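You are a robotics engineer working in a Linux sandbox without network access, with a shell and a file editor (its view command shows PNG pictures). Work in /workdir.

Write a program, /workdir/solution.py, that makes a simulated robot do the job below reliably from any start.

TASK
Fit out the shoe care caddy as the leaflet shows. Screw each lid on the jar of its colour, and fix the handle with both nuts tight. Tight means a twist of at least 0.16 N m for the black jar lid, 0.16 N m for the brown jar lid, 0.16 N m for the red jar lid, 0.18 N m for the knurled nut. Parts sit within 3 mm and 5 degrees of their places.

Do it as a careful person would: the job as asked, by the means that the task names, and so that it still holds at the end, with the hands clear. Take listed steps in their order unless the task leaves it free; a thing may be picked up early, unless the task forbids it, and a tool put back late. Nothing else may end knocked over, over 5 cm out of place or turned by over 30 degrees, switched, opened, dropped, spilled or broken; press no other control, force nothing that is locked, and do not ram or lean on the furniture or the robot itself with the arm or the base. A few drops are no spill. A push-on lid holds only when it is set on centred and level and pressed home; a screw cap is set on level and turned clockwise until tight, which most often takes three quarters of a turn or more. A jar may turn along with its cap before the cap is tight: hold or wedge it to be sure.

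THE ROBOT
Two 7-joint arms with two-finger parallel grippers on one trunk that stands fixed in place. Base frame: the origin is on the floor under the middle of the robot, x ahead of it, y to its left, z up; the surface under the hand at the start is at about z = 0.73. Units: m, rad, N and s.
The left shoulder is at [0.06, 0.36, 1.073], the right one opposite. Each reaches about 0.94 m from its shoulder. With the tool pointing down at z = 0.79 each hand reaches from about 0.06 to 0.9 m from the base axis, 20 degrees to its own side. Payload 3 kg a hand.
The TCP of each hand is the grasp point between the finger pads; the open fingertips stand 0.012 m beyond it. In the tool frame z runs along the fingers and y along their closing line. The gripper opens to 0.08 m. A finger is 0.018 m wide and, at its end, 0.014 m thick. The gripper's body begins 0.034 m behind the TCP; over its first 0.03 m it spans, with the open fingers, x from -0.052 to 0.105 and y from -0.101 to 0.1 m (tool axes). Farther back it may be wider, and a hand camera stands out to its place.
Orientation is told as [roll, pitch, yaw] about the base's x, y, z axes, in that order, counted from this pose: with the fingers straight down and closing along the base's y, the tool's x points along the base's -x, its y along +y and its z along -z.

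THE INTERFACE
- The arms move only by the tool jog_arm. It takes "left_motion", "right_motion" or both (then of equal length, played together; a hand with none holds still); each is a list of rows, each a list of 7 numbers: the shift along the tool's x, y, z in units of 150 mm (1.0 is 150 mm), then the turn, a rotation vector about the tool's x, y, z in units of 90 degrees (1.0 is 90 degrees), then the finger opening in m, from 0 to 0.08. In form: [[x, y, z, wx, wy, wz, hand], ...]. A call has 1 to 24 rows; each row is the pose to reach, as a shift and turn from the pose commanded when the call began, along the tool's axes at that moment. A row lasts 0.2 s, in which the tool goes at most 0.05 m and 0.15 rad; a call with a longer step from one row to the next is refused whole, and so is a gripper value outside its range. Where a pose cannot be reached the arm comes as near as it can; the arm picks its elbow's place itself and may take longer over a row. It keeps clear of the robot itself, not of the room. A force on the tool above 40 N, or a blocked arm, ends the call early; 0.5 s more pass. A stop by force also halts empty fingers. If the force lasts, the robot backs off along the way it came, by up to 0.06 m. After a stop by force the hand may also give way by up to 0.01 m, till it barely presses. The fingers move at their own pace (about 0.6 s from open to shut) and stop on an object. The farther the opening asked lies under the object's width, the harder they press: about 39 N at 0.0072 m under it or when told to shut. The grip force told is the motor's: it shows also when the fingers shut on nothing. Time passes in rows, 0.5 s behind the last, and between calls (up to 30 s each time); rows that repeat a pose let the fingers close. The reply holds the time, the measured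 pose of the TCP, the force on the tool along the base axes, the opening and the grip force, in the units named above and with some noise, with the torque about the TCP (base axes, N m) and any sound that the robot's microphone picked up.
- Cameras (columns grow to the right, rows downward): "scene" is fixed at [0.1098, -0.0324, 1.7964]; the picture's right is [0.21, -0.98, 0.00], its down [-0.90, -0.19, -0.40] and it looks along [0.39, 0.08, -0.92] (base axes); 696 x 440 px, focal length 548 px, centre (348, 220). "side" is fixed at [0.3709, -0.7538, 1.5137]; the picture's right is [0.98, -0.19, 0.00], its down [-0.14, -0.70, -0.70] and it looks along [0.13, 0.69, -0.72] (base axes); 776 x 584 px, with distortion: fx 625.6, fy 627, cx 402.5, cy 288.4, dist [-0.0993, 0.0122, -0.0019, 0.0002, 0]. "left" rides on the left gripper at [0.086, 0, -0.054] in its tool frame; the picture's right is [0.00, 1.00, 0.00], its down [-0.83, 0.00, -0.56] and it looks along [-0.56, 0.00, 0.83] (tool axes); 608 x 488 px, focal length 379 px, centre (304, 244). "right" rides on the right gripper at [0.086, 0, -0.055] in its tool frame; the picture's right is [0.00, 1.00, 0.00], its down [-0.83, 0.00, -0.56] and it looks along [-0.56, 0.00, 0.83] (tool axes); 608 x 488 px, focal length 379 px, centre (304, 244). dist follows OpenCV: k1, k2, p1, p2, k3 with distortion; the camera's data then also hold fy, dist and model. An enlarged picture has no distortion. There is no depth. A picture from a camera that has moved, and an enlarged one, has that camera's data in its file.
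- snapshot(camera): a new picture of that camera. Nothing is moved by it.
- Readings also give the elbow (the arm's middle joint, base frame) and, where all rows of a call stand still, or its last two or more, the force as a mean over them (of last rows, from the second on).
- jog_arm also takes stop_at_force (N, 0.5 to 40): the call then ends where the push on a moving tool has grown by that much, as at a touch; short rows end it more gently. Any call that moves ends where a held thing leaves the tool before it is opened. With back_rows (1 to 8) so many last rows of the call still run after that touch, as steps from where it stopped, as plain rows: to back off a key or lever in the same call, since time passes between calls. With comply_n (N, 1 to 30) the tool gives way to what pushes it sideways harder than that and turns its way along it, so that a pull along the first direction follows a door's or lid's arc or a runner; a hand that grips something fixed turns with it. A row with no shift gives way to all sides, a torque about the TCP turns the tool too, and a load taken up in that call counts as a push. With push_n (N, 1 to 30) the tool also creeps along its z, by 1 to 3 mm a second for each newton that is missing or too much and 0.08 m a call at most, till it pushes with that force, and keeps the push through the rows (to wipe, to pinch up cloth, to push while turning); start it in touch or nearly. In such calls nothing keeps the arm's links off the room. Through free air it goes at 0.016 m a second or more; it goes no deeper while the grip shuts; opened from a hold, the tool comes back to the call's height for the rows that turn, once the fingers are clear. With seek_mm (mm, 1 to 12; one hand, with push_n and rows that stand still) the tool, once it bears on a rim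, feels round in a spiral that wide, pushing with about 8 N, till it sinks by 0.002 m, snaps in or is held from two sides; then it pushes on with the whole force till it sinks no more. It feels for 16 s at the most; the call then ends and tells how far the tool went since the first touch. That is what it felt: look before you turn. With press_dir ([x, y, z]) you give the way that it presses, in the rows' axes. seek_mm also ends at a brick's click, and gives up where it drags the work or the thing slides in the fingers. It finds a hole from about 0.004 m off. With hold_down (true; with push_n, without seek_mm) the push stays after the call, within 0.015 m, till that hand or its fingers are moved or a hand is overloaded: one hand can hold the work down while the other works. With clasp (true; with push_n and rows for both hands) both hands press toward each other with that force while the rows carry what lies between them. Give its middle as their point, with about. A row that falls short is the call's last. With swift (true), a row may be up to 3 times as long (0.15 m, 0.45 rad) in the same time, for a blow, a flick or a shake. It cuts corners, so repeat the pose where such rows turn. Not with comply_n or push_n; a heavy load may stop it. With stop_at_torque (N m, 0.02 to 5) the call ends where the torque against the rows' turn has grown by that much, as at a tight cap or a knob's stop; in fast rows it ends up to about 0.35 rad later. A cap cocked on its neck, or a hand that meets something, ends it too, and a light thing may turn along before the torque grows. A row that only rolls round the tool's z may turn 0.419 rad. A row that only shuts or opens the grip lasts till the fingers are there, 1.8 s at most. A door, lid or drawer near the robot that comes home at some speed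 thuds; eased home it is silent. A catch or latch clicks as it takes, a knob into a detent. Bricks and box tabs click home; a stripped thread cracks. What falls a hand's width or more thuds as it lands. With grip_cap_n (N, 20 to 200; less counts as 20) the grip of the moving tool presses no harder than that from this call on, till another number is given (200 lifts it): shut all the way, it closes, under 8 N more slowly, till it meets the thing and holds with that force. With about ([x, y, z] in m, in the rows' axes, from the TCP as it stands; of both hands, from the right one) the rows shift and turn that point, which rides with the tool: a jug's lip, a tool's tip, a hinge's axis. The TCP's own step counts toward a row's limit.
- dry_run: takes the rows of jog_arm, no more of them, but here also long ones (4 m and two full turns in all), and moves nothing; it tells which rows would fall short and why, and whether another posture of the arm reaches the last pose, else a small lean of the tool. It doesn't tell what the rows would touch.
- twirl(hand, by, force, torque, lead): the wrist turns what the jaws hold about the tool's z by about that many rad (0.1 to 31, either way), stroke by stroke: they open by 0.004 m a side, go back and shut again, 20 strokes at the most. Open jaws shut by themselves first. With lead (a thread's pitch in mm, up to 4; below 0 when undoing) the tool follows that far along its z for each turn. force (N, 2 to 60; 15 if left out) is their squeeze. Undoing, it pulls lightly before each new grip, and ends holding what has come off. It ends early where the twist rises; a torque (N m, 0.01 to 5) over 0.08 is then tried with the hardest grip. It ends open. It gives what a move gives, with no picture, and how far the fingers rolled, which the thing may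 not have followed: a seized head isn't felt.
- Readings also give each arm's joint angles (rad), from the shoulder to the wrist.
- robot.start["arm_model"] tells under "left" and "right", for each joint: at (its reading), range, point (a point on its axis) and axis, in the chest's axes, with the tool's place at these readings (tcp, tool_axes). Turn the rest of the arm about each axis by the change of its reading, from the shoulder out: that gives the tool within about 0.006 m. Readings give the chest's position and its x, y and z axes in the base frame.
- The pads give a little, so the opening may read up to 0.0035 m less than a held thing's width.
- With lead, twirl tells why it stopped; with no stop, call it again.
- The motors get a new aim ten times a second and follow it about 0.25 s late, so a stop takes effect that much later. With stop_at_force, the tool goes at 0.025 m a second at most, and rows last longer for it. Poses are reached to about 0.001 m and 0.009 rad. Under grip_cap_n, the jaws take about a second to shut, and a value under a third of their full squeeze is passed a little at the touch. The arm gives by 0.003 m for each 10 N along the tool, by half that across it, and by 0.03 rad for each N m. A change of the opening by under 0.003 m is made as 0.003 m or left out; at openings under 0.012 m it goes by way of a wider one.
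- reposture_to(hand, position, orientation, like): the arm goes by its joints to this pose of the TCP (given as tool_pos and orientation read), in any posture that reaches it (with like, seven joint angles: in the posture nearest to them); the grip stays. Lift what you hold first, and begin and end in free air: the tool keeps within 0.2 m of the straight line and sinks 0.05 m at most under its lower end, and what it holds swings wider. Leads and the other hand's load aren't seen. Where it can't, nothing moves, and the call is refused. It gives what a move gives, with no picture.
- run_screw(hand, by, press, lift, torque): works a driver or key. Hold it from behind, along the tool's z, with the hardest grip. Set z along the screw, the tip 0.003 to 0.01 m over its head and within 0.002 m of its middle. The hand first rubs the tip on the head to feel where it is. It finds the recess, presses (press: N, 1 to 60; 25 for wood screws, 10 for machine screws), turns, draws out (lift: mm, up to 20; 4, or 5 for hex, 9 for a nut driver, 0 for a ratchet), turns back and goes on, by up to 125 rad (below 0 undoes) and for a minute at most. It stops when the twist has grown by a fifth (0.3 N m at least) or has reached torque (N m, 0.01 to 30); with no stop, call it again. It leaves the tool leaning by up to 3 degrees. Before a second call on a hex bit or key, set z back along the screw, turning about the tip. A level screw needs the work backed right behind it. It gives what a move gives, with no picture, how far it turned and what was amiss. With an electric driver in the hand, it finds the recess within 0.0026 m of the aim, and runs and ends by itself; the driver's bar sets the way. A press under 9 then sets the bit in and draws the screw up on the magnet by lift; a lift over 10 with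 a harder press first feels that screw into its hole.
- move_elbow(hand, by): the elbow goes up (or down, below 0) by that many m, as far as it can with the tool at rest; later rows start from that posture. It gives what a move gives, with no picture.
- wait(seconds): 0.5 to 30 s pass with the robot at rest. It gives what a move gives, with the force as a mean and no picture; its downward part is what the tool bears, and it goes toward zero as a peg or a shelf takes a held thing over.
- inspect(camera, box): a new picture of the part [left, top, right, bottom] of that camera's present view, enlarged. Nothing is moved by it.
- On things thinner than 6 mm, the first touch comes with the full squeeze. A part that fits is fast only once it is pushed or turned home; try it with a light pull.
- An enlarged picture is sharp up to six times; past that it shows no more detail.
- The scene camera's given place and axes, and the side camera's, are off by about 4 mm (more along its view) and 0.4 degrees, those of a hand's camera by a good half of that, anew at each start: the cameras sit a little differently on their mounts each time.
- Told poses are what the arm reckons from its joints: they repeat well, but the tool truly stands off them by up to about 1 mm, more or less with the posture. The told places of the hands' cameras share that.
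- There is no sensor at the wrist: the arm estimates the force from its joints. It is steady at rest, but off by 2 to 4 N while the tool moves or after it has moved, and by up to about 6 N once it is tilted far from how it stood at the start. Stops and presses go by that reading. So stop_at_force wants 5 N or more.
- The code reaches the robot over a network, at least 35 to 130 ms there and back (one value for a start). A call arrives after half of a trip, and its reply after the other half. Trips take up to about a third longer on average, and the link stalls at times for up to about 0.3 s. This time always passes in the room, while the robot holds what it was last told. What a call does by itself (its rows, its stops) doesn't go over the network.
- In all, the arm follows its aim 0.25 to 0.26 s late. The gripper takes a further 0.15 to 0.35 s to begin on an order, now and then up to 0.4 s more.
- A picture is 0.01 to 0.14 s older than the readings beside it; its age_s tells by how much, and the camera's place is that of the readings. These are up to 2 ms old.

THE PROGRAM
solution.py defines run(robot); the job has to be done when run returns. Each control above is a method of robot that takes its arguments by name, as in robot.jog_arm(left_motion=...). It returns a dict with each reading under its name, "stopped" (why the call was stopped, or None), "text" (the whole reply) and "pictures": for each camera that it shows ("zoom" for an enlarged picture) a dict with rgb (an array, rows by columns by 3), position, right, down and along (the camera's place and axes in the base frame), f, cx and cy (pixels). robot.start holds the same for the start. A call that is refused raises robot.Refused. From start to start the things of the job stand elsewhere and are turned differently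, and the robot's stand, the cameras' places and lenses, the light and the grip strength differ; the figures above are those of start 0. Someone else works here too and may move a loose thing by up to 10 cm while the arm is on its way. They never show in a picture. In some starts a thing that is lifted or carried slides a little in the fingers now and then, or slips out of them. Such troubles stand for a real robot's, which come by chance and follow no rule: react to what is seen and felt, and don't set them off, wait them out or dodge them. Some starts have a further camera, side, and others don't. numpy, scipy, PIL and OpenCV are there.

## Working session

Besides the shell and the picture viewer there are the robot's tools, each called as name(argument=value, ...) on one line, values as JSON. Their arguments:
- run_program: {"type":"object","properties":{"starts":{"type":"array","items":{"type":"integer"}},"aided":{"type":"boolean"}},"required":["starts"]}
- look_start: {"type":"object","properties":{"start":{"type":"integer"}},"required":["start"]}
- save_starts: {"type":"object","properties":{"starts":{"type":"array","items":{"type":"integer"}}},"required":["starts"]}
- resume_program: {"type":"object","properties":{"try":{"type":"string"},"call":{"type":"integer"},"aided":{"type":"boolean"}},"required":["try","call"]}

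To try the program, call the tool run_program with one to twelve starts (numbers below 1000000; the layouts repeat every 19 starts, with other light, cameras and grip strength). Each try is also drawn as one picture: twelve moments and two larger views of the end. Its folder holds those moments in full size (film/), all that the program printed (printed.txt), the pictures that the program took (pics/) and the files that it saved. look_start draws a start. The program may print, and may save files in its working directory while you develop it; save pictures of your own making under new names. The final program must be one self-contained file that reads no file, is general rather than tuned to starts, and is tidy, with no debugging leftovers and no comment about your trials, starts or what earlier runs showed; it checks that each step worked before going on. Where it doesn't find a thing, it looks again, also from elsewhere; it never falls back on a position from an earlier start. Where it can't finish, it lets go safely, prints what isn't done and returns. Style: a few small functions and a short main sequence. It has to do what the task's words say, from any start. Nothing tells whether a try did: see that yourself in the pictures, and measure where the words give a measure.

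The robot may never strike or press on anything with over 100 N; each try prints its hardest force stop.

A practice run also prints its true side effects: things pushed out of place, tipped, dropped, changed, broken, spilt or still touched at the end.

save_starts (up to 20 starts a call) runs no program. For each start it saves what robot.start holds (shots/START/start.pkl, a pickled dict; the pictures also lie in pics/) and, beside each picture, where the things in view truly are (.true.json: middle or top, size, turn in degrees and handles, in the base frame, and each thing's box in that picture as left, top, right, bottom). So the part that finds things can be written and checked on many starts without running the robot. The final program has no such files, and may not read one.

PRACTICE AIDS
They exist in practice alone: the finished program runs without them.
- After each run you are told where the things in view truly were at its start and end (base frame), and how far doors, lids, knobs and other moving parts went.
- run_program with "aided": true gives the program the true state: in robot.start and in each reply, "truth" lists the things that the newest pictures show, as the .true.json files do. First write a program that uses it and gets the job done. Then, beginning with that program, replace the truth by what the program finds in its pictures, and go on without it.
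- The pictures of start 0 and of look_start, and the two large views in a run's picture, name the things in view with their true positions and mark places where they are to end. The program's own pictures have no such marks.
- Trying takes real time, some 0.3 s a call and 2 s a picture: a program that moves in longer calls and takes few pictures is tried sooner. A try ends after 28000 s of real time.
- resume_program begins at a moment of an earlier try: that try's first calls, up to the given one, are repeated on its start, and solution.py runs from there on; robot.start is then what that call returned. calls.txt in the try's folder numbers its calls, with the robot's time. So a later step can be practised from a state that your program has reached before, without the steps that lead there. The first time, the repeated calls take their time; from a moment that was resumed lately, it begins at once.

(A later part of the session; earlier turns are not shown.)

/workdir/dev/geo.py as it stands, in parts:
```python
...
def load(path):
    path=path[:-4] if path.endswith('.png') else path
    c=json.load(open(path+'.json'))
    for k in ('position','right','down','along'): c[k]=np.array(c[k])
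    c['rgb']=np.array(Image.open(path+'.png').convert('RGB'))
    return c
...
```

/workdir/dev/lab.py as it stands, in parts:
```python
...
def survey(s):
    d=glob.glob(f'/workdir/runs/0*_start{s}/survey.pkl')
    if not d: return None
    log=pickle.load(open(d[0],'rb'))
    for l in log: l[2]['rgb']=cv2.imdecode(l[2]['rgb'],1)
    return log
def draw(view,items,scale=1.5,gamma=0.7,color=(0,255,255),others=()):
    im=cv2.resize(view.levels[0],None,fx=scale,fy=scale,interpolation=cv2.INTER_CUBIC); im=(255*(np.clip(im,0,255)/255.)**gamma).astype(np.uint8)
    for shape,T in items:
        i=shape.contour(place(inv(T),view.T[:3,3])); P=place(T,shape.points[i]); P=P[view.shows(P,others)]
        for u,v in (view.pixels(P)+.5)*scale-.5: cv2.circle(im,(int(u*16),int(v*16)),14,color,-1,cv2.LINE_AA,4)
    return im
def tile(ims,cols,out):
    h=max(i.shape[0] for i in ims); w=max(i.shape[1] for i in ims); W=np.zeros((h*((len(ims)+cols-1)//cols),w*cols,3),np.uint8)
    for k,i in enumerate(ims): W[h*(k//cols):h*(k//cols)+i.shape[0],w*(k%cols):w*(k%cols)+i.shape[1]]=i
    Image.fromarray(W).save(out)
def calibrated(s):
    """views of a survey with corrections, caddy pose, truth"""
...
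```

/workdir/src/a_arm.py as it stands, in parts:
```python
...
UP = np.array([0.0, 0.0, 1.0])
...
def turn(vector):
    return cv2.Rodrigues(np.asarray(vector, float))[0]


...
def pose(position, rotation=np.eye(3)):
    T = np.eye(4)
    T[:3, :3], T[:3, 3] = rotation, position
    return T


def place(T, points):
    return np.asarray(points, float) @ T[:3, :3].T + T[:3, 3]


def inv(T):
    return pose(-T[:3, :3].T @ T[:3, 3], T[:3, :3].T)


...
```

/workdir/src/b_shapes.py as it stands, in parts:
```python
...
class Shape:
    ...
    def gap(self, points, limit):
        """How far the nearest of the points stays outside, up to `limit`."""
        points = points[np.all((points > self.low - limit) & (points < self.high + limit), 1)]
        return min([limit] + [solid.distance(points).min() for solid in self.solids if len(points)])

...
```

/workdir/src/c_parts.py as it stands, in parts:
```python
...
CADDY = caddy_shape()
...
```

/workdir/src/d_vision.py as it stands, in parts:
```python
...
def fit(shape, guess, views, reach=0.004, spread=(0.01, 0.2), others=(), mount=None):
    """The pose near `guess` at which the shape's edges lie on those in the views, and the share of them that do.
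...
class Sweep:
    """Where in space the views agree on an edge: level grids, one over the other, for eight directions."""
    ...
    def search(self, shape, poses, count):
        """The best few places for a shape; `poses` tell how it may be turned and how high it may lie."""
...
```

```bash
cd /workdir && cat src/e_hand.py src/g_plan.py dev/lab.py dev/t_find.py dev/tail_x0.py dev/tail_x2.py
```

```text
# ---------------------------------------------------------------- hands

MOUNT = pose([0.086, 0, -0.0547], Rotation.from_matrix([[0, -0.8266, -0.5628], [1, 0, 0], [0, -0.5628, 0.8266]]).as_matrix())


class Hand(Arm):
    """An arm whose tool pose is kept in step with that of its camera."""

    def __init__(self, robot, side):
        self.offset, self.correction = np.eye(4), np.eye(4)
        super().__init__(robot, side)

    def read(self, reply):
        super().read(reply)
        self.T = self.T @ self.offset
        return reply

    def look(self):
        view = View(self.robot.snapshot(camera=self.side)["pictures"][self.side], self.correction)
        self.offset = self.offset @ inv(self.T) @ view.told @ inv(MOUNT)
        self.T = view.told @ inv(MOUNT)
        view.screens = [(fingers(round(self.opening * 1000)), self.T)]
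        return view

    def look_from(self, goal):
        self.swing(goal)
        self.wait(0.7)
        return self.look()

    def settle(self, goal, within=0.0002):
        """Creep up to a pose till the readings agree with it."""
        for _ in range(4):
            self.jog(goal, rest=1)
            if np.linalg.norm(goal[:3, 3] - self.T[:3, 3]) < within and np.linalg.norm(turn_of(goal[:3, :3] @ self.T[:3, :3].T)) < 10 * within:
                break


def clearance(T, opening, obstacles, limit=0.012):
    """How near the hand at this pose comes to the obstacles (shapes with poses)."""
    least = limit
    for mine in (fingers(round(opening * 1000)), PALM):
        for shape, S in obstacles:
            M = inv(T) @ S
            if np.linalg.norm(place(M, shape.middle) - mine.middle) < shape.radius + mine.radius + limit:
                least = shape.gap(place(inv(M), mine.cloud), mine.gap(place(M, shape.cloud), least))
    return least


# ---------------------------------------------------------------- planning

def ranked(poses, opening, obstacles):
    """The tool poses at which the hand is clear, with a cost for being near things."""
    clear = [T for T in poses if clearance(T, opening, obstacles, 0.001) > 0.0003]
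    options = [(0.006 / max(clearance(moved(T, UP * 0.008), opening, obstacles, 0.008), 0.0003), T) for T in clear]
    return sorted(options, key=lambda option: option[0])


def easiest(hand, options):
    """Of ranked poses, the one that suits this hand best."""
    best = np.inf, None
    for cost, T in options:
        if cost < best[0]:
            cost += hand.posture(T)[1]
            if cost < best[0] and np.isfinite(hand.posture(moved(T, UP * 0.15))[1]):
                best = cost, T
    return best


def plan(hands, part, goal, obstacles):
    """The hand, and its poses for taking the part and for setting it down at the goal."""
    best = np.inf, None, None, None
    for grip, cost in sorted(part.holds, key=lambda hold: hold[1]):
        if cost < best[0]:
            takes = ranked([part.T @ S @ grip for S in part.turns], min(part.width + 0.014, 0.08), obstacles)
            puts = ranked([goal @ S @ grip for S in part.turns], part.width + 0.006, obstacles)
            for hand in hands:
                (take_cost, take), (put_cost, put) = easiest(hand, takes), easiest(hand, puts)
                best = min(best, (cost + take_cost + put_cost, hand, take, put), key=lambda option: option[0])
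    return best
import glob, json, pickle, os, sys, time
from PIL import Image
for _f in sorted(glob.glob('/workdir/src/*.py')): exec(compile(open(_f).read(),_f,'exec'))
np.set_printoptions(precision=4,suppress=True,linewidth=170)
def loadpic(path):
    path=path[:-4] if path.endswith('.png') else path
    c=json.load(open(path+'.json')); c['rgb']=np.array(Image.open(path+'.png').convert('RGB')); return c
def survey(s):
    d=glob.glob(f'/workdir/runs/0*_start{s}/survey.pkl')
    if not d: return None
    log=pickle.load(open(d[0],'rb'))
    for l in log: l[2]['rgb']=cv2.imdecode(l[2]['rgb'],1)
    return log
def draw(view,items,scale=1.5,gamma=0.7,color=(0,255,255),others=()):
    im=cv2.resize(view.levels[0],None,fx=scale,fy=scale,interpolation=cv2.INTER_CUBIC); im=(255*(np.clip(im,0,255)/255.)**gamma).astype(np.uint8)
    for shape,T in items:
        i=shape.contour(place(inv(T),view.T[:3,3])); P=place(T,shape.points[i]); P=P[view.shows(P,others)]
        for u,v in (view.pixels(P)+.5)*scale-.5: cv2.circle(im,(int(u*16),int(v*16)),14,color,-1,cv2.LINE_AA,4)
    return im
def tile(ims,cols,out):
    h=max(i.shape[0] for i in ims); w=max(i.shape[1] for i in ims); W=np.zeros((h*((len(ims)+cols-1)//cols),w*cols,3),np.uint8)
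    for k,i in enumerate(ims): W[h*(k//cols):h*(k//cols)+i.shape[0],w*(k%cols):w*(k%cols)+i.shape[1]]=i
    Image.fromarray(W).save(out)
def calibrated(s):
    """views of a survey with corrections, caddy pose, truth"""
    f=f'/workdir/dev/cache_{s}.pkl'; log=survey(s)
    if not log: return None
    if not os.path.exists(f):
        ld=[t for t in log[0][-1] if t['name']=='long divider'][0]['centre']; out={}
        for side in ('right','left'):
            vs=[View(l[2],screens=[(fingers(80),l[3])]) for l in log if l[0]==side and l[1]=='caddy']
            T,sh=fit(CADDY,pose([ld[0]+.127,ld[1],.741]),vs,.003,(.01,.01,.004,.004,.004,.03),mount=(.002,.004)); assert sh>.75
            out[side]=(inv(vs[0].told)@vs[0].T,T)
        pickle.dump(out,open(f,'wb'))
    out=pickle.load(open(f,'rb')); vs=[]
    for l in log:
        v=View(l[2],out[l[0]][0],[(fingers(80),l[3])]); v.side,v.tag=l[0],l[1]; vs.append(v)
    return vs,out['right'][1],log[0][-1]
from lab import *
TN={'JAR':'cream jar','LID':'jar lid','SPONGE':'sponge','BRUSH':'brush','BLOCK':'block','DAUBER':'cream dauber','HANDLE':'handle','LONG':'long div','SHORT':'short div','NUT':'xxx'}
SIDES={'JAR':0,'LID':0,'SPONGE':4,'BRUSH':2,'BLOCK':2,'DAUBER':0,'HANDLE':2,'LONG':1,'SHORT':2,'NUT':0}
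for s in map(int,sys.argv[1:]):
    c=calibrated(s)
    if not c: continue
    vs,C,truth=c; vs=[v for v in vs if v.tag=='survey']; t=time.time()
    sw=Sweep(vs,C[:3,3]+[-.29,-.52,-.011],C[:3,3]+[.27,.53,0]); out=[]
    for k,n in TN.items():
        sh=globals()[k]; m=int(np.ceil(2*np.pi*sh.radius/.006/SIDES[k])) if SIDES[k] else 1
        poses=[pose([0,0,C[2,3]+dz],turn(UP*2*np.pi/max(SIDES[k],1)*j/m)) for j in range(m) for dz in (0,-.0055,-.011)]
        r=sw.search(sh,poses,30); ranks=[]
        for x in truth:
            if n in x['name']:
                d=[np.linalg.norm(place(T,sh.middle)[:2]-x['centre'][:2]) for _,T in r]; i=[j for j in range(len(d)) if d[j]<(.014 if x['tilt'] else .007)]
                ranks.append(f"{i[0]}:{r[i[0]][0]:.2f}"+('t' if x['tilt'] else '') if i else 'MISS')
        out.append(f"{k[:3]} {','.join(ranks) if ranks else [round(float(a),2) for a,_ in r[:4]]}")
    print(s,round(time.time()-t,1),' '.join(out))

import pickle
LOG=open('log.txt','w')
np.set_printoptions(precision=4,suppress=True,linewidth=200)
def log(*a): print(*a,file=LOG,flush=True)
def err(A,B): return np.r_[(A[:3,3]-B[:3,3])*1000,turn_of(A[:3,:3]@B[:3,:3].T)*1000].round(1)
def setup(robot,sides=('right','left')):
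    H={s:Hand(robot,s) for s in ('left','right')}
    H['left'].swing(pose([0.42,0.33,1.12],downward(0)))
    ld=[t for t in robot.start['truth'] if t['name']=='long divider'][0]['centre']; x,y=ld[0]+.127,ld[1]
    for side in sides:
        A=H[side]; s=1 if side=='right' else -1
        vs=[A.look_from(pose([x+dx,y,z],downward(yaw,pitch))) for dx,z,yaw,pitch in ((-.04,.97,0,0),(-.03,.97,1.2*s,0),(-.03,.97,-1.0*s,0),(-0.01,.95,0,.55),(0.0,1.0,2.4*s,0.1))]
        A.caddy,sh=fit(CADDY,pose([x,y,.741]),vs,.003,(.01,.01,.004,.004,.004,.03),mount=(.002,.004)); A.correction=inv(vs[0].told)@vs[0].T
        log(side,sh,err(A.caddy,pose([x,y,.741])))
        A.swing(pose([0.42,-s*0.33,1.12],downward(0)))
    return H
def state(A): return f"t={A.reply['clock']:.1f} F={A.force.round(1)} M={A.torque.round(2)} open={A.opening*1000:.1f} grip={A.reply[A.side+'_finger_force']} stop={A.reply['stopped']}"
import time
NAMES={'black jar':'black cream jar','brown jar':'brown cream jar','red jar':'red cream jar','black lid':'black jar lid','brown lid':'brown jar lid','brush':'horsehair brush','sponge':'shine sponge','handle':'caddy handle','black dauber':'black cream dauber','brown dauber':'brown cream dauber','red dauber':'red cream dauber'}
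def seed(robot,parts):
    truth=list(robot.start['truth'])
    for p in parts:
        m=[t for t in truth if t['name']==NAMES.get(p.name,p.name)]
        if not m: continue
        t=m[0]; truth.remove(t); yaw=np.radians(t['yaw']+90)
        p.T=pose(t['centre'],turn(UP*yaw))@pose(-p.shape.middle)
def obst(C,parts,but=None): return [(BOARD,C),(TABLE,C),(CADDY,C),(RACK,C)]+[(p.shape,p.T) for p in parts if p is not but and p.T is not None]
def take_up(A,part,take,others):
    A.jaws=min(part.width+.016,.08)
    if A.T[2,3]<.96: A.jog(moved(A.T,UP*(.97-A.T[2,3])))
    A.swing(moved(take,UP*max(.15,.97-take[2,3]))); A.jog(moved(take,UP*.15),rest=2); vs=[A.look()]
    A.jog(take@pose([0,0,-.06]),rest=2); vs.append(A.look())
    T,sh=fit(part.shape,part.T,vs,.005,(.005,.005,.002,.003,.003,.2),others); log(part.name,'seen',round(sh,2),err(T,part.T))
    take=T@inv(part.T)@take; part.T=T
    A.jog(take@pose([0,0,-.02])); A.jog(take,stop_at_force=8); log(' down',err(A.T,take),state(A)); 
    A.jog(A.T,jaws=0.0,rest=3); log(' shut',err(A.T,take),state(A))
    G=inv(part.T)@take
    A.jog(moved(A.T,UP*.06),rest=1); v=A.look()
    Q,sh=fit(part.shape,A.T@inv(G),[v],.002,(.002,.03)); log(' in hand',round(sh,2),err(inv(A.T)@Q,inv(G)),state(A))
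    return G,inv(Q)@A.T
def bring(A,part,G,put,C,others,hover):
    A.glide(moved(put,UP*.14)); v=A.look()
    Q,sh=fit(part.shape,A.T@inv(G),[v],.002,(.002,.03)); log(' in hand',round(sh,2),err(inv(A.T)@Q,inv(G)),state(A))
    A.jog(moved(put,UP*(hover+.01)),rest=2); v2=A.look(); Q2,sh=fit(part.shape,A.T@inv(G),[v2],.002,(.002,.03)); log(' in hand',round(sh,2),err(inv(A.T)@Q2,inv(G)),state(A))
    v.screens.append((part.shape,Q)); v2.screens.append((part.shape,Q2))
    C2,sh=fit(CADDY,C,[v,v2],.002,(.001,.001,.0005,.002,.002,.005),others[4:]); log(' caddy',round(sh,2),err(C2,C))
    return C2,[v,v2]
def fitpart(H,parts,part,hover,hands=None):
    C=H['right'].caddy; ob=obst(C,parts,part); t=time.process_time()
    cost,A,take,put=plan(hands or H.values(),part,moved(C@part.spot,UP*part.drop),ob); log('==',part.name,cost,A and A.side,time.process_time()-t)
    log('  take',err(take,pose([0,0,0],DOWN)),'put',err(put,pose([0,0,0],DOWN)))
    for B in H.values():
        park=pose([.42,.36,1.12] if B.side=='left' else [.33,-.66,1.12],downward(0))
        if B is not A and np.linalg.norm(B.T[:3,3]-park[:3,3])>.02:
            B.jog(moved(B.T,UP*max(0,.98-B.T[2,3]))); B.swing(park)
    G0=inv(part.T)@take
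    G,Gm=take_up(A,part,take,ob[2:]); put=A.caddy@inv(C)@put
    C2,vs=bring(A,part,G,put,A.caddy,ob,hover); put=C2@inv(A.caddy)@put
    return A,put,G,C2,ob,vs
def release(A,part,put,G,C2,ob):
    A.jog(A.T,jaws=part.width+.008,rest=3); A.jog(moved(A.T,UP*.05),rest=2); v=A.look(); A.jog(moved(A.T,UP*.08),rest=2); v2=A.look()
    goal=moved(put@inv(G),-UP*part.drop)
    Q,sh=fit(part.shape,goal,[v,v2],.003,(.003,.05),others=ob[2:]); log(' final',round(sh,2),err(Q,goal)); part.T=Q
def resume(robot,run,start=0):
    base=pickle.load(open(f'/workdir/shots/{start}/start.pkl','rb'))
    for k in ('arm_model',): robot.start.setdefault(k,base[k])
    H={s:Hand(robot,s) for s in ('left','right')}; cal,Ts=pickle.load(open(f'/workdir/runs/{run}/state.pkl','rb')); parts=kit()
    for s,h in H.items(): h.correction,h.caddy=cal[s]; h.jaws=round(h.opening,3)
    for p,T in zip(parts,Ts): p.T=T
    return H,parts
def tr(robot,*names):
    t=robot.snapshot(camera='scene').get('truth') or []
    return [(x['name'],x['centre'],x['yaw'],x['tilt']) for x in t if x['name'] in names]
def save(H,parts): pickle.dump(({s:(h.correction,h.caddy) for s,h in H.items()},[p.T for p in parts]),open('state.pkl','wb'))
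```

View /workdir/start0/pics/000_scene.png

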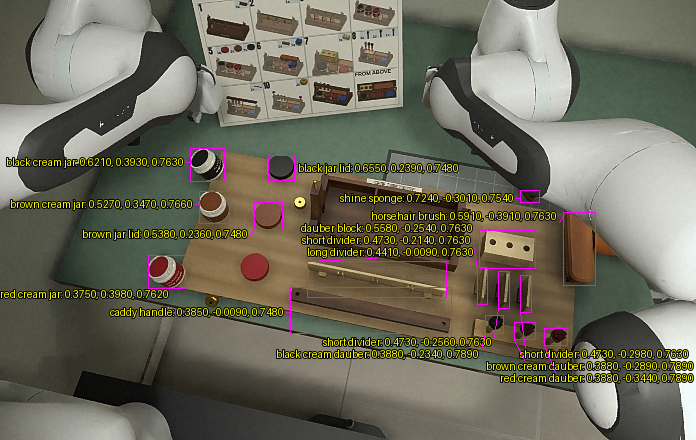

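```bash
cd /workdir && cat dev/tail_survey.py dev/tail_x3.py; ls runs/020_start0 runs/009_start1 runs/009_start1/pics | head -70; python3 - <<'E'
import sys; sys.path.insert(0,'dev')
from lab import *
vs,C,truth=calibrated(1)
for t in truth: print(t)
tile([v.levels[0].astype(np.uint8) for v in vs if v.tag=='survey'],3,'pics/sv1.png')
E
```

```text
CAM=np.array([0.086,0,-0.0547])
def run(robot):
    import pickle
    log=[]
    L, R = Arm(robot,'left'), Arm(robot,'right')
    def snap(A,tag,box=None):
        r=robot.inspect(camera=A.side,box=box) if box else robot.snapshot(camera=A.side)
        c=dict(r['pictures']['zoom' if box else A.side]); c['rgb']=cv2.imencode('.png',c['rgb'])[1]
        log.append((A.side,tag,c,A.T.copy(),A.q.copy(),A.opening,r.get('truth'))); return c
    def go(A,T):
        A.swing(T)
        if A.reply['stopped']: print('STOP',A.side,T[:3,3],A.reply['stopped'])
        A.wait(0.7)
    def eye(A,p,yaw=0,pitch=0.3):
        Rm=downward(yaw,pitch); go(A,pose(np.array(p)-Rm@CAM,Rm))
    L.swing(pose([0.42,0.33,1.12],downward(0)))
    eye(R,[0.42,-0.02,1.22]); snap(R,'first')
    ld = [t for t in log[-1][-1] if t['name']=='long divider'][0]['centre']
    x,y = ld[0]+0.127,ld[1]
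    for A,s in ((R,1),(L,-1)):
        for dx,dy,z,yaw,pitch in ((-.04,0,.97,0,0),(-.03,0,.97,1.2*s,0),(-.03,0,.97,-1.0*s,0),(-0.01,0,.95,0,.55),(0.0,0,1.0,2.4*s,0.1)):
            go(A,pose([x+dx,y+dy,z],downward(yaw,pitch))); snap(A,'caddy')
        if A is L:
            eye(A,[x-0.03,y+0.12,1.08],0,-0.1); snap(A,'leaflet',[204,170,404,330])
        eye(A,[x-0.12,y-s*0.05,1.2]); snap(A,'survey')
        eye(A,[x-0.15,y-s*0.28,1.2],0,.4); snap(A,'survey')
        eye(A,[x-0.04,y-s*0.25,1.2]); snap(A,'survey')
        A.swing(pose([0.42,-s*0.33,1.12],downward(0)))
    pickle.dump(log,open('survey.pkl','wb'))
    print([t['name'] for t in log[-1][-1]][-5:], len(log[-1][-1]))
def run(robot):
    H,parts=resume(robot,'019_start0'); A=H['left']; C=A.caddy
    def see():
        v=A.look(); Q,sh=fit(NUT,pose(place(A.T,[0,0,.02])),[v],.002,(.001,.001,.004,.005,.005,.01)); log('nut',(place(inv(C),Q[:3,3])*1000).round(1),round(sh,2),(place(inv(A.T),Q[:3,3])*1000).round(1)); return Q
    Q=see(); A.jog(pose(Q[:3,3]+UP*.018,downward(2.6)),rest=1)
    for k in range(2):
        A.read(robot.twirl(hand=A.side,by=31,force=15,torque=.25,lead=1.0)); log(state(A)); log([l for l in A.reply['text'].split('\n') if not l.startswith(('left_','right_','chest','clock'))]); Q=see()
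    for th in (.15,.2,.25,.3,.35,.4):
        A.jog(pose(Q[:3,3]+UP*.018,downward(2.6)),jaws=.036,rest=1); A.jog(A.T,jaws=0,rest=2)
        A.jog(A.T@pose([0,0,0],turn(UP*.6)),angle=.04,stop_at_torque=th); log(th,2.6-np.arctan2(-A.T[0,1],A.T[1,1]),state(A)[:150]); A.jog(A.T,jaws=.036,rest=2)
    see(); log(tr(robot,'caddy handle'))
runs/009_start1:
calls.txt
film
film.png
pics
printed.txt
solution.py
survey.pkl

runs/009_start1/pics:
000_left.json
000_left.png
000_right.json
000_right.png
000_scene.json
000_scene.png
000_side.json
000_side.png
004_right.json
004_right.png
008_right.json
008_right.png
011_right.json
011_right.png
015_right.json
015_right.png
018_right.json
018_right.png
022_right.json
022_right.png
026_zoom.json
026_zoom.png
029_right.json
029_right.png
033_right.json
033_right.png
036_right.json
036_right.png
041_left.json
041_left.png
045_left.json
045_left.png
049_left.json
049_left.png
052_left.json
052_left.png
056_left.json
056_left.png
060_left.json
060_left.png
063_left.json
063_left.png
067_left.json
067_left.png

runs/020_start0:
calls.txt
film
film.png
log.txt
pics
printed.txt
solution.py
{'name': 'long divider', 'centre': [0.441, -0.059, 0.763], 'size': [0.27, 0.009, 0.044], 'yaw': -90.0, 'tilt': 0, 'foot_top_z': [0.741, 0.785]}
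{'name': 'short divider', 'centre': [0.473, -0.264, 0.763], 'size': [0.005, 0.063, 0.044], 'yaw': -90.0, 'tilt': 0, 'foot_top_z': [0.741, 0.785]}
{'name': 'short divider', 'centre': [0.473, -0.306, 0.763], 'size': [0.005, 0.063, 0.044], 'yaw': -90.0, 'tilt': 0, 'foot_top_z': [0.741, 0.785]}
{'name': 'short divider', 'centre': [0.473, -0.348, 0.763], 'size': [0.005, 0.063, 0.044], 'yaw': -90.0, 'tilt': 0, 'foot_top_z': [0.741, 0.785]}
{'name': 'black cream jar', 'centre': [0.63, 0.348, 0.761], 'size': [0.055, 0.055, 0.05], 'yaw': -96.0, 'tilt': 18, 'foot_top_z': [0.728, 0.794]}
{'name': 'black cream dauber', 'centre': [0.388, -0.284, 0.789], 'size': [0.023, 0.023, 0.096], 'yaw': -90.0, 'tilt': 0, 'foot_top_z': [0.741, 0.837]}
{'name': 'brown cream jar', 'centre': [0.538, 0.286, 0.766], 'size': [0.055, 0.055, 0.05], 'yaw': -90.0, 'tilt': 0, 'foot_top_z': [0.741, 0.79]}
{'name': 'brown cream dauber', 'centre': [0.388, -0.339, 0.789], 'size': [0.023, 0.023, 0.096], 'yaw': -90.0, 'tilt': 0, 'foot_top_z': [0.741, 0.837]}
{'name': 'red cream jar', 'centre': [0.436, 0.271, 0.766], 'size': [0.055, 0.055, 0.05], 'yaw': -80.0, 'tilt': 0, 'foot_top_z': [0.741, 0.79]}
{'name': 'red cream dauber', 'centre': [0.388, -0.394, 0.789], 'size': [0.023, 0.023, 0.096], 'yaw': -90.0, 'tilt': 0, 'foot_top_z': [0.741, 0.837]}
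{'name': 'dauber block', 'centre': [0.558, -0.304, 0.763], 'size': [0.094, 0.048, 0.044], 'yaw': -90.0, 'tilt': 0, 'foot_top_z': [0.741, 0.785]}
{'name': 'shine sponge', 'centre': [0.701, -0.067, 0.76], 'size': [0.056, 0.056, 0.048], 'yaw': 63.0, 'tilt': 18, 'foot_top_z': [0.729, 0.792]}
{'name': 'horsehair brush', 'centre': [0.573, -0.411, 0.763], 'size': [0.156, 0.048, 0.045], 'yaw': 0.0, 'tilt': 0, 'foot_top_z': [0.741, 0.786]}
{'name': 'caddy handle', 'centre': [0.385, -0.059, 0.748], 'size': [0.311, 0.026, 0.014], 'yaw': -90.0, 'tilt': 0, 'foot_top_z': [0.741, 0.755]}
{'name': 'black jar lid', 'centre': [0.667, 0.205, 0.748], 'size': [0.056, 0.056, 0.014], 'yaw': -173.0, 'tilt': 0, 'foot_top_z': [0.741, 0.755]}
{'name': 'brown jar lid', 'centre': [0.528, 0.159, 0.748], 'size': [0.056, 0.056, 0.014], 'yaw': -105.0, 'tilt': 0, 'foot_top_z': [0.741, 0.755]}
```

View /workdir/pics/sv1.png

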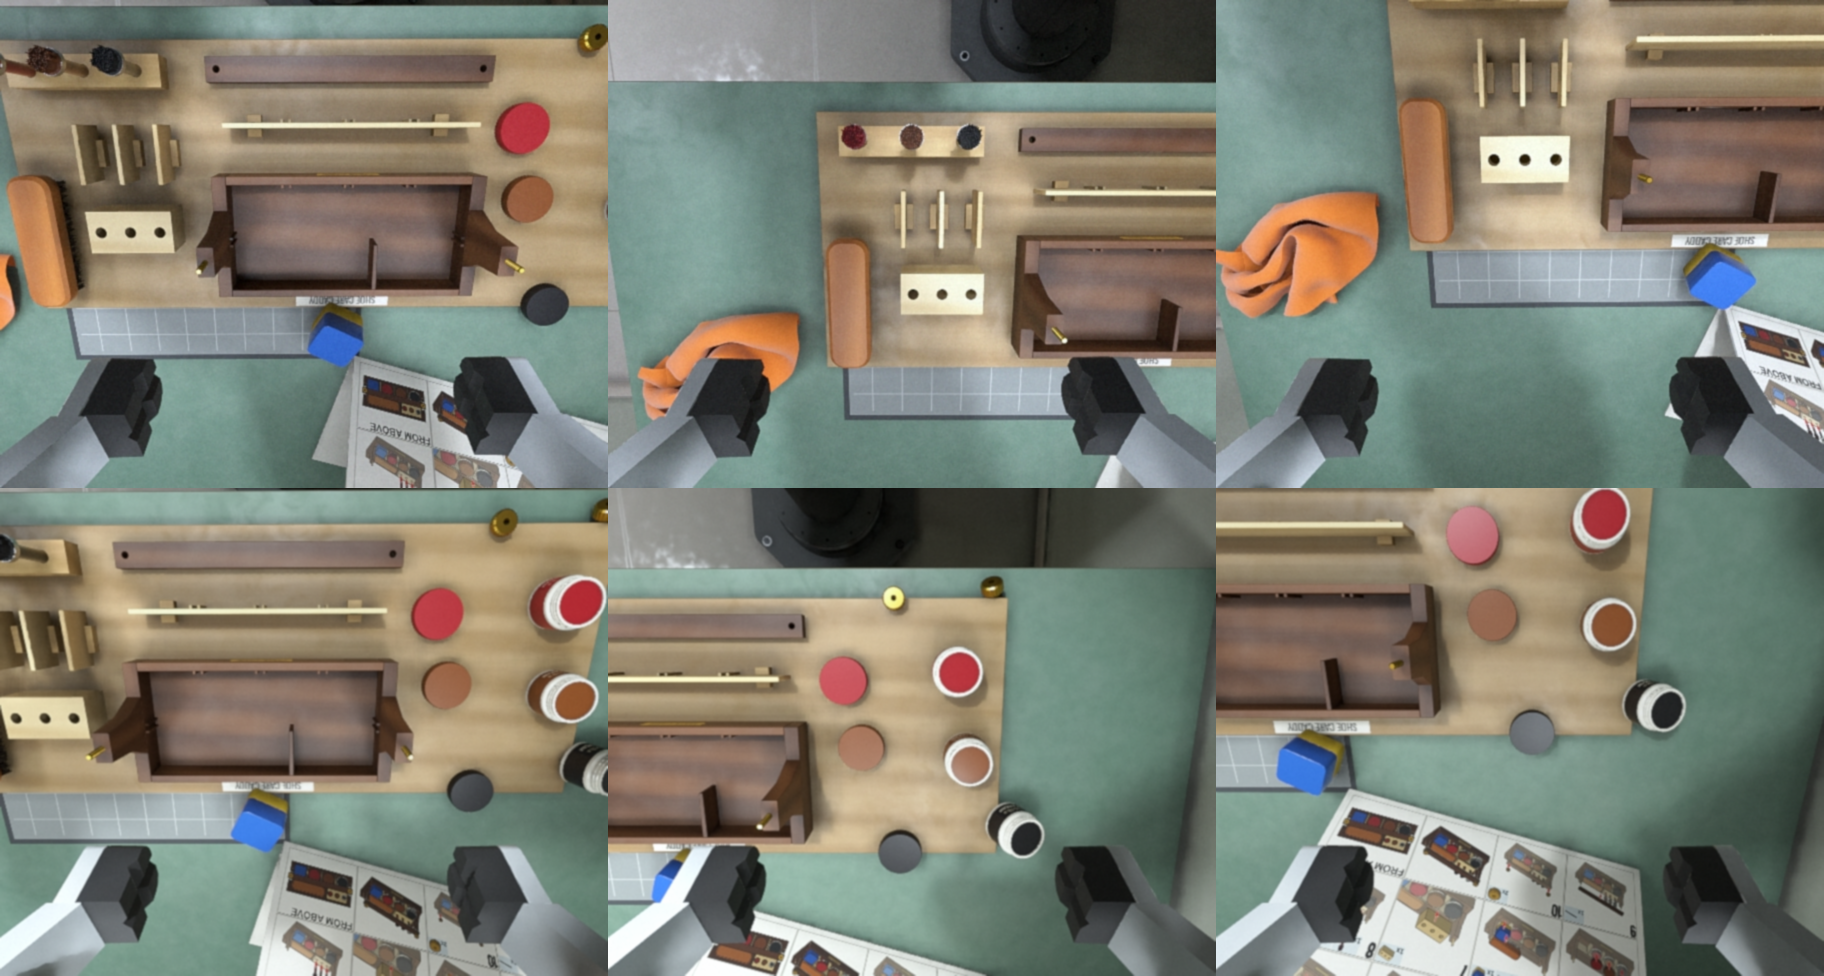

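```bash
cd /workdir && python3 - <<'E'
import sys; sys.path.insert(0,'dev')
from lab import *
ims=[]
for s in range(19):
    st=pickle.load(open(f'shots/{s}/start.pkl','rb')) if os.path.exists(f'shots/{s}/start.pkl') else None
    l=survey(s)
    if not l: continue
    z=[x for x in l if x[1]=='leaflet']
    if z: ims.append(cv2.resize(z[0][2]['rgb'],None,fx=.5,fy=.5,interpolation=cv2.INTER_AREA)); 
print(len(ims),ims[0].shape)
tile(ims,5,'pics/leaf.png')
E
ls pics | head -100 | tr '\n' ' '; ls shots
```

```text
17 (244, 304, 3)
a.png b.png c.png leaf.png sheet0.png sheet1.png sheet2.png sv1.png 0
1
10
11
12
13
14
15
16
17
18
2
3
4
5
6
7
8
9
```

View /workdir/pics/leaf.png

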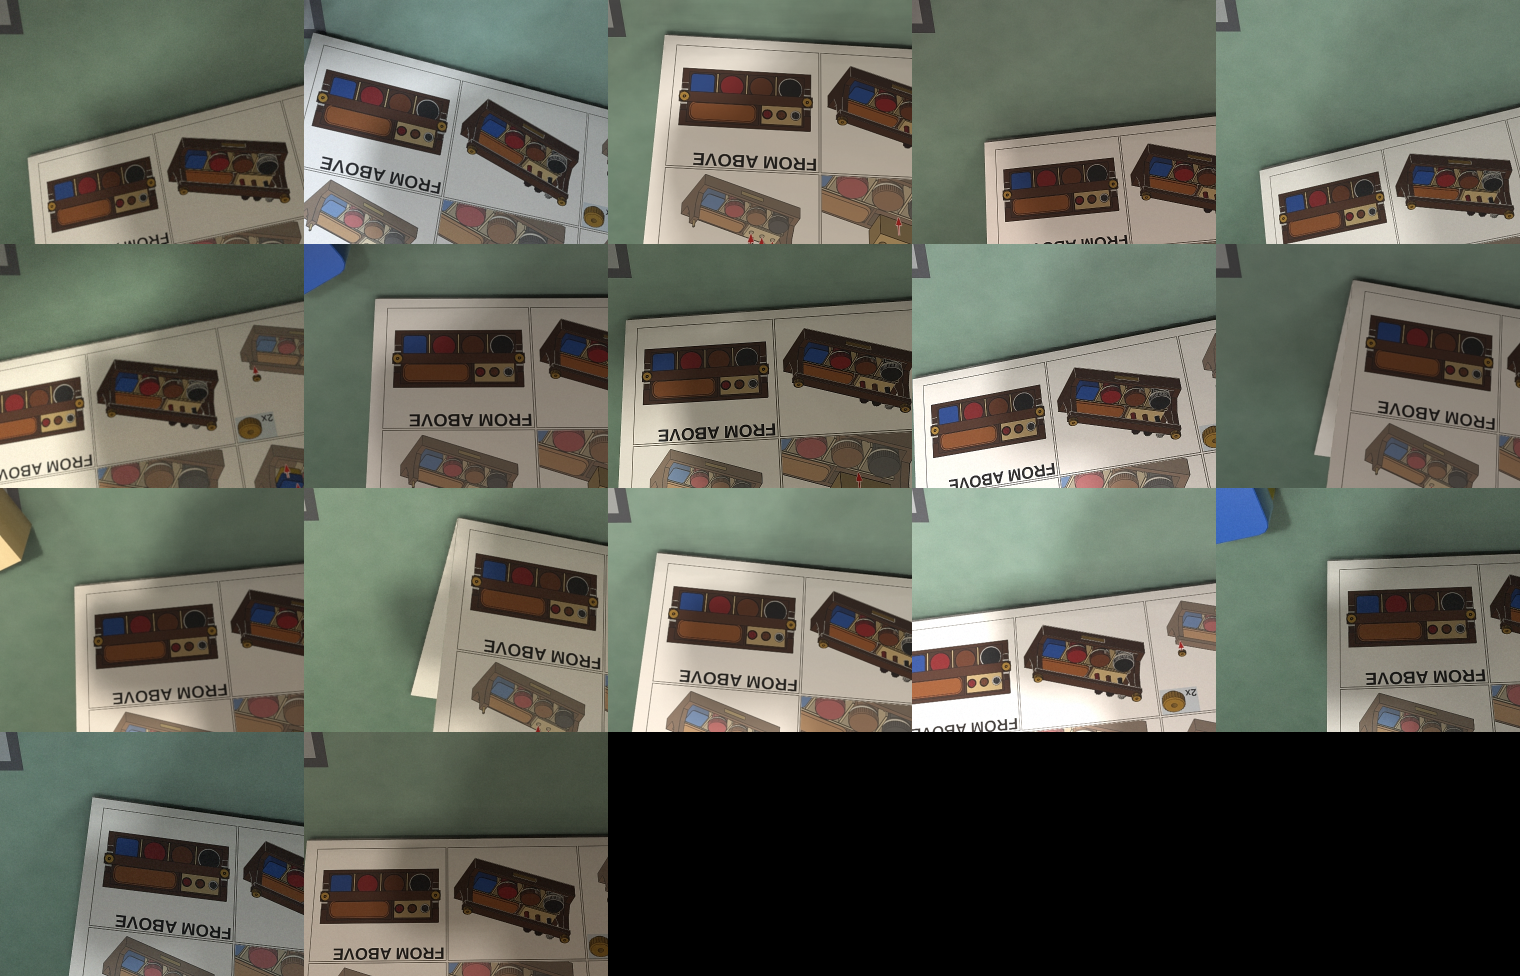

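```bash
cd /workdir && cat > src/f_find.py <<'E'


# ---------------------------------------------------------------- finding things

def overlap(shape, T, others, depth=0.003):
    """Whether the shape at this pose would reach into one of the others."""
    return any(min(shape.gap(place(inv(T) @ S, other.cloud), 0), other.gap(place(inv(S) @ T, shape.cloud), 0)) < -depth
               or other.gap(place(inv(S) @ T, shape.middle[None]), 0) < 0
               for other, S in others if np.linalg.norm(place(S, other.middle) - place(T, shape.middle)) < other.radius + shape.radius)


def resting(shape, rotations, sides, floors):
    """Poses of a shape over the origin: turned in each of the given ways and about the vertical, lying on each floor."""
    poses = []
    for R in rotations:
        steps = int(np.ceil(2 * np.pi * shape.radius / 0.007 / sides)) if R[2, 2] ** 2 > 0.99 else int(np.ceil(2 * np.pi * shape.radius / 0.01))
        span = 2 * np.pi / sides if R[2, 2] ** 2 > 0.99 else 2 * np.pi
        for yaw in np.arange(steps) * span / steps:
            Q = turn(UP * yaw) @ R
            poses += [pose([*-(Q @ shape.middle)[:2], floor - (shape.cloud @ Q[2]).min()], Q) for floor in floors]
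    return poses


def detect(shape, poses, sweep, others, count):
    """The best places for things of one shape, each with the share of its edges that the views bear out."""
    guesses = [T for _, T in sweep.search(shape, poses, 80)]
    fits = []
    for T in guesses:
        if len(fits) < 2 * count + 4 and not overlap(shape, T, [*others, *((shape, S) for S, share in fits if share > 0.65)], 0.005):
            fits.append(fit(shape, T, sweep.views, 0.005, (0.01, 0.2), others))
    found = []
    for T, share in sorted(fits, key=lambda result: -result[1]):
        if not overlap(shape, T, [*others, *((shape, S) for S, _ in found)]):
            found.append((T, share))
    return found
E
cat > dev/t_find2.py <<'E'
from lab import *
TN={'LONG':('long div',1,1),'HANDLE':('handle',2,1),'BRUSH':('brush',2,1),'BLOCK':('block',2,1),'JAR':('cream jar',24,3),'LID':('jar lid',36,3),'SPONGE':('sponge',4,1),'DAUBER':('cream dauber',24,3),'SHORT':('short div',2,3),'NUT':('xxx',24,2)}
for s in map(int,sys.argv[1:]):
    c=calibrated(s)
    if not c: continue
    vs,C,truth=c; vs=[v for v in vs if v.tag=='survey']; t=time.time()
    sw=Sweep(vs,C[:3,3]+[-.29,-.52,-.011],C[:3,3]+[.27,.53,0]); out=[]; known=[(CADDY,C)]; items=[]
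    for k,(n,sides,count) in TN.items():
        sh=globals()[k]
        rots=[np.eye(3)]+([turn([.35,0,0])] if k in('JAR','LID') else [turn([.4,0,0]),turn([.8,0,0])] if k=='NUT' else [])
        r=detect(sh,resting(sh,rots,sides,C[2,3]+np.array([0,-.0055,-.011])),sw,known,count); txt=[]
        for j,(T,share) in enumerate(r[:count+1]):
            d=[np.linalg.norm(place(T,sh.middle)-x['centre']) for x in truth if n in x['name']]
            txt.append(('|' if j==count else '')+f"{share*100:.0f}"+('' if j==count else '?' if not d or min(d)>.03 else '' if min(d)<.004 else f'({min(d)*1000:.0f})')+('t' if T[2,2]<.99 and j<count else ''))
        known+=[(sh,T) for T,_ in r[:count]]
        out.append(f"{k[:3]} {' '.join(txt)}")
    print(s,round(time.time()-t),' ; '.join(out),flush=True)
    pickle.dump([(k,T) for sh,T in known for k in list(TN)+['CADDY'] if globals()[k] is sh],open(f'/tmp/found_{s}.pkl','wb'))
E
cd dev; export OMP_NUM_THREADS=1; (python3 t_find2.py 0 1 2 3 4 5 6 7 8 > /tmp/a.txt 2>&1 &  python3 t_find2.py 9 10 11 13 14 15 16 17 > /tmp/b.txt 2>&1; wait); cat /tmp/a.txt /tmp/b.txt
```

```text
0 19 LON 76 |66 ; HAN 90 |61 ; BRU 80 |46 ; BLO 82 |51 ; JAR 79 67t 62(6)t |52 ; LID 84? 72t 72t |48 ; SPO 76 |44 ; DAU 75 68 65 |46 ; SHO 74? 72? 66? |64 ; NUT 73?t 53?t |47
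1 18 LON 75 |69 ; HAN 86 |61 ; BRU 93 |47 ; BLO 84 |53 ; JAR 80 78 70t |54 ; LID 75?t 73t 72t |46 ; SPO 49(5) |39 ; DAU 74 74(6) 66 |54 ; SHO 77 73 73 |67 ; NUT 75? 62?t |48
2 19 LON 59(4) |55 ; HAN 91 |51 ; BRU 93 |49 ; BLO 91 |53 ; JAR 82 81 76t |52 ; LID 89? 87 86t |45 ; SPO 71 |45 ; DAU 84 75 68 |44 ; SHO 84? 75 71? |68 ; NUT 78? 46?t |45
3 19 LON 78 |58 ; HAN 87t |63 ; BRU 61 |46 ; BLO 85 |51 ; JAR 78t 73(7)t 68(7)t |53 ; LID 85 84t 76?t |41 ; SPO 72 |46 ; DAU 81 80 72 |48 ; SHO 78 74?t 70?t |63 ; NUT 86? 80? |61
4 18 LON 72?t |66 ; HAN 81t |54 ; BRU 88 |52 ; BLO 81 |52 ; JAR 86 82 82t |52 ; LID 82 72t 71?t |46 ; SPO 69 |41 ; DAU 71(7) 68 61 |46 ; SHO 72? 71? 71? |71 ; NUT 73?t 65?t |40
5 18 LON 75 |59 ; HAN 86 |64 ; BRU 90 |42 ; BLO 77 |41 ; JAR 74 73 69t |54 ; LID 84? 74t 74t |46 ; SPO 71t |41 ; DAU 71(10) 58 52(5) |40 ; SHO 83?t 75?t 72?t |71 ; NUT 74?t 64?t |47
6 19 LON 62 |60 ; HAN 72 |55 ; BRU 93 |48 ; BLO 80 |51 ; JAR 84 80 79 |54 ; LID 86 83t 72?t |44 ; SPO 69 |46 ; DAU 84 69 65 |44 ; SHO 75 74 66? |61 ; NUT 75?t 71?t |66
7 20 LON 82 |55 ; HAN 93 |63 ; BRU 93 |54 ; BLO 88 |55 ; JAR 83 81 81 |51 ; LID 89?t 76t 68t |47 ; SPO 76 |51 ; DAU 82 75 68 |50 ; SHO 74? 71? 71? |62 ; NUT 72?t 71?t |71
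8 18 LON 76 |69 ; HAN 85 |65 ; BRU 93 |44 ; BLO 84 |52 ; JAR 85 84t 80 |54 ; LID 80?t 77t 77t |50 ; SPO 68 |43 ; DAU 77 69 62 |55 ; SHO 74 73?t 72 |67 ; NUT 82? 64?t |63
9 20 LON 76 |71 ; HAN 91 |58 ; BRU 91 |46 ; BLO 87 |57 ; JAR 87 83 82 |50 ; LID 88? 87t 77t |46 ; SPO 70 |44 ; DAU 80 70 69 |48 ; SHO 77? 75 74 |71 ; NUT 78? 73?t |47
10 18 LON 60?t |60 ; HAN 92 |63 ; BRU 86 |60 ; BLO 78 |53 ; JAR 77 76 67t |53 ; LID 74t 73?t 72t |45 ; SPO 50 |47 ; DAU 81(6) 69 61 |48 ; SHO 77? 77? 76? |72 ; NUT 69?t 64?t |61
11 18 LON 67 |55 ; HAN 77 |54 ; BRU 79 |44 ; BLO 75 |50 ; JAR 81 80 80 |50 ; LID 84t 72t 72?t |40 ; SPO 72t |43 ; DAU 71(8) 63 61(5) |45 ; SHO 73 65 32? ; NUT 68?t 46?t |41
13 19 LON 60 |58 ; HAN 68 |60 ; BRU 93 |49 ; BLO 79 |56 ; JAR 82 79 75t |50 ; LID 84 74t 70?t |41 ; SPO 69 |41 ; DAU 74(9) 73 61 |39 ; SHO 72 63?t 59? |57 ; NUT 79?t 69?t |43
14 19 LON 76 |66 ; HAN 86 |59 ; BRU 88 |50 ; BLO 88 |53 ; JAR 73 70 69 |52 ; LID 84t 75?t 75t |45 ; SPO 70 |48 ; DAU 78 78 67 |49 ; SHO 77 77? 77 |76 ; NUT 71?t 68?t |42
15 18 LON 71 |65 ; HAN 83 |52 ; BRU 90 |47 ; BLO 75 |52 ; JAR 87 86 69(6)t |51 ; LID 76t 74t 71?t |43 ; SPO 69(4) |43 ; DAU 78(4) 64 61 |44 ; SHO 75? 70 69? |68 ; NUT 70? 58?t |44
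16 19 LON 61? |55 ; HAN 79 |63 ; BRU 89 ; BLO 77 |56 ; JAR 87 87 78t |56 ; LID 87 76t 76?t |39 ; SPO 72 |46 ; DAU 81 72 60 |53 ; SHO 73 72? 67?t |65 ; NUT 80?t 73?t |50
17 20 LON 82 |59 ; HAN 94 ; BRU 93 |56 ; BLO 93 |55 ; JAR 86 85 83 |54 ; LID 78t 77?t 75t |43 ; SPO 74 |47 ; DAU 72(8) 71 71 |38 ; SHO 79? 77 76 |75 ; NUT 79?t 76? |69
```

```bash
cd /workdir && cat > dev/t_show.py <<'E'
from lab import *
ims=[]
for s in map(int,sys.argv[1:]):
    vs,C,truth=calibrated(s); vs=[v for v in vs if v.tag=='survey']
    items=[(globals()[k],T) for k,T in pickle.load(open(f'/tmp/found_{s}.pkl','rb')) if k!='CADDY']
    ims+=[draw(vs[i],items,1.2)[:440] for i in (1,4)]
tile(ims,2,'/workdir/pics/a.png')
E
cd dev && python3 t_show.py 4 10 11
```

```text
(no output)
```

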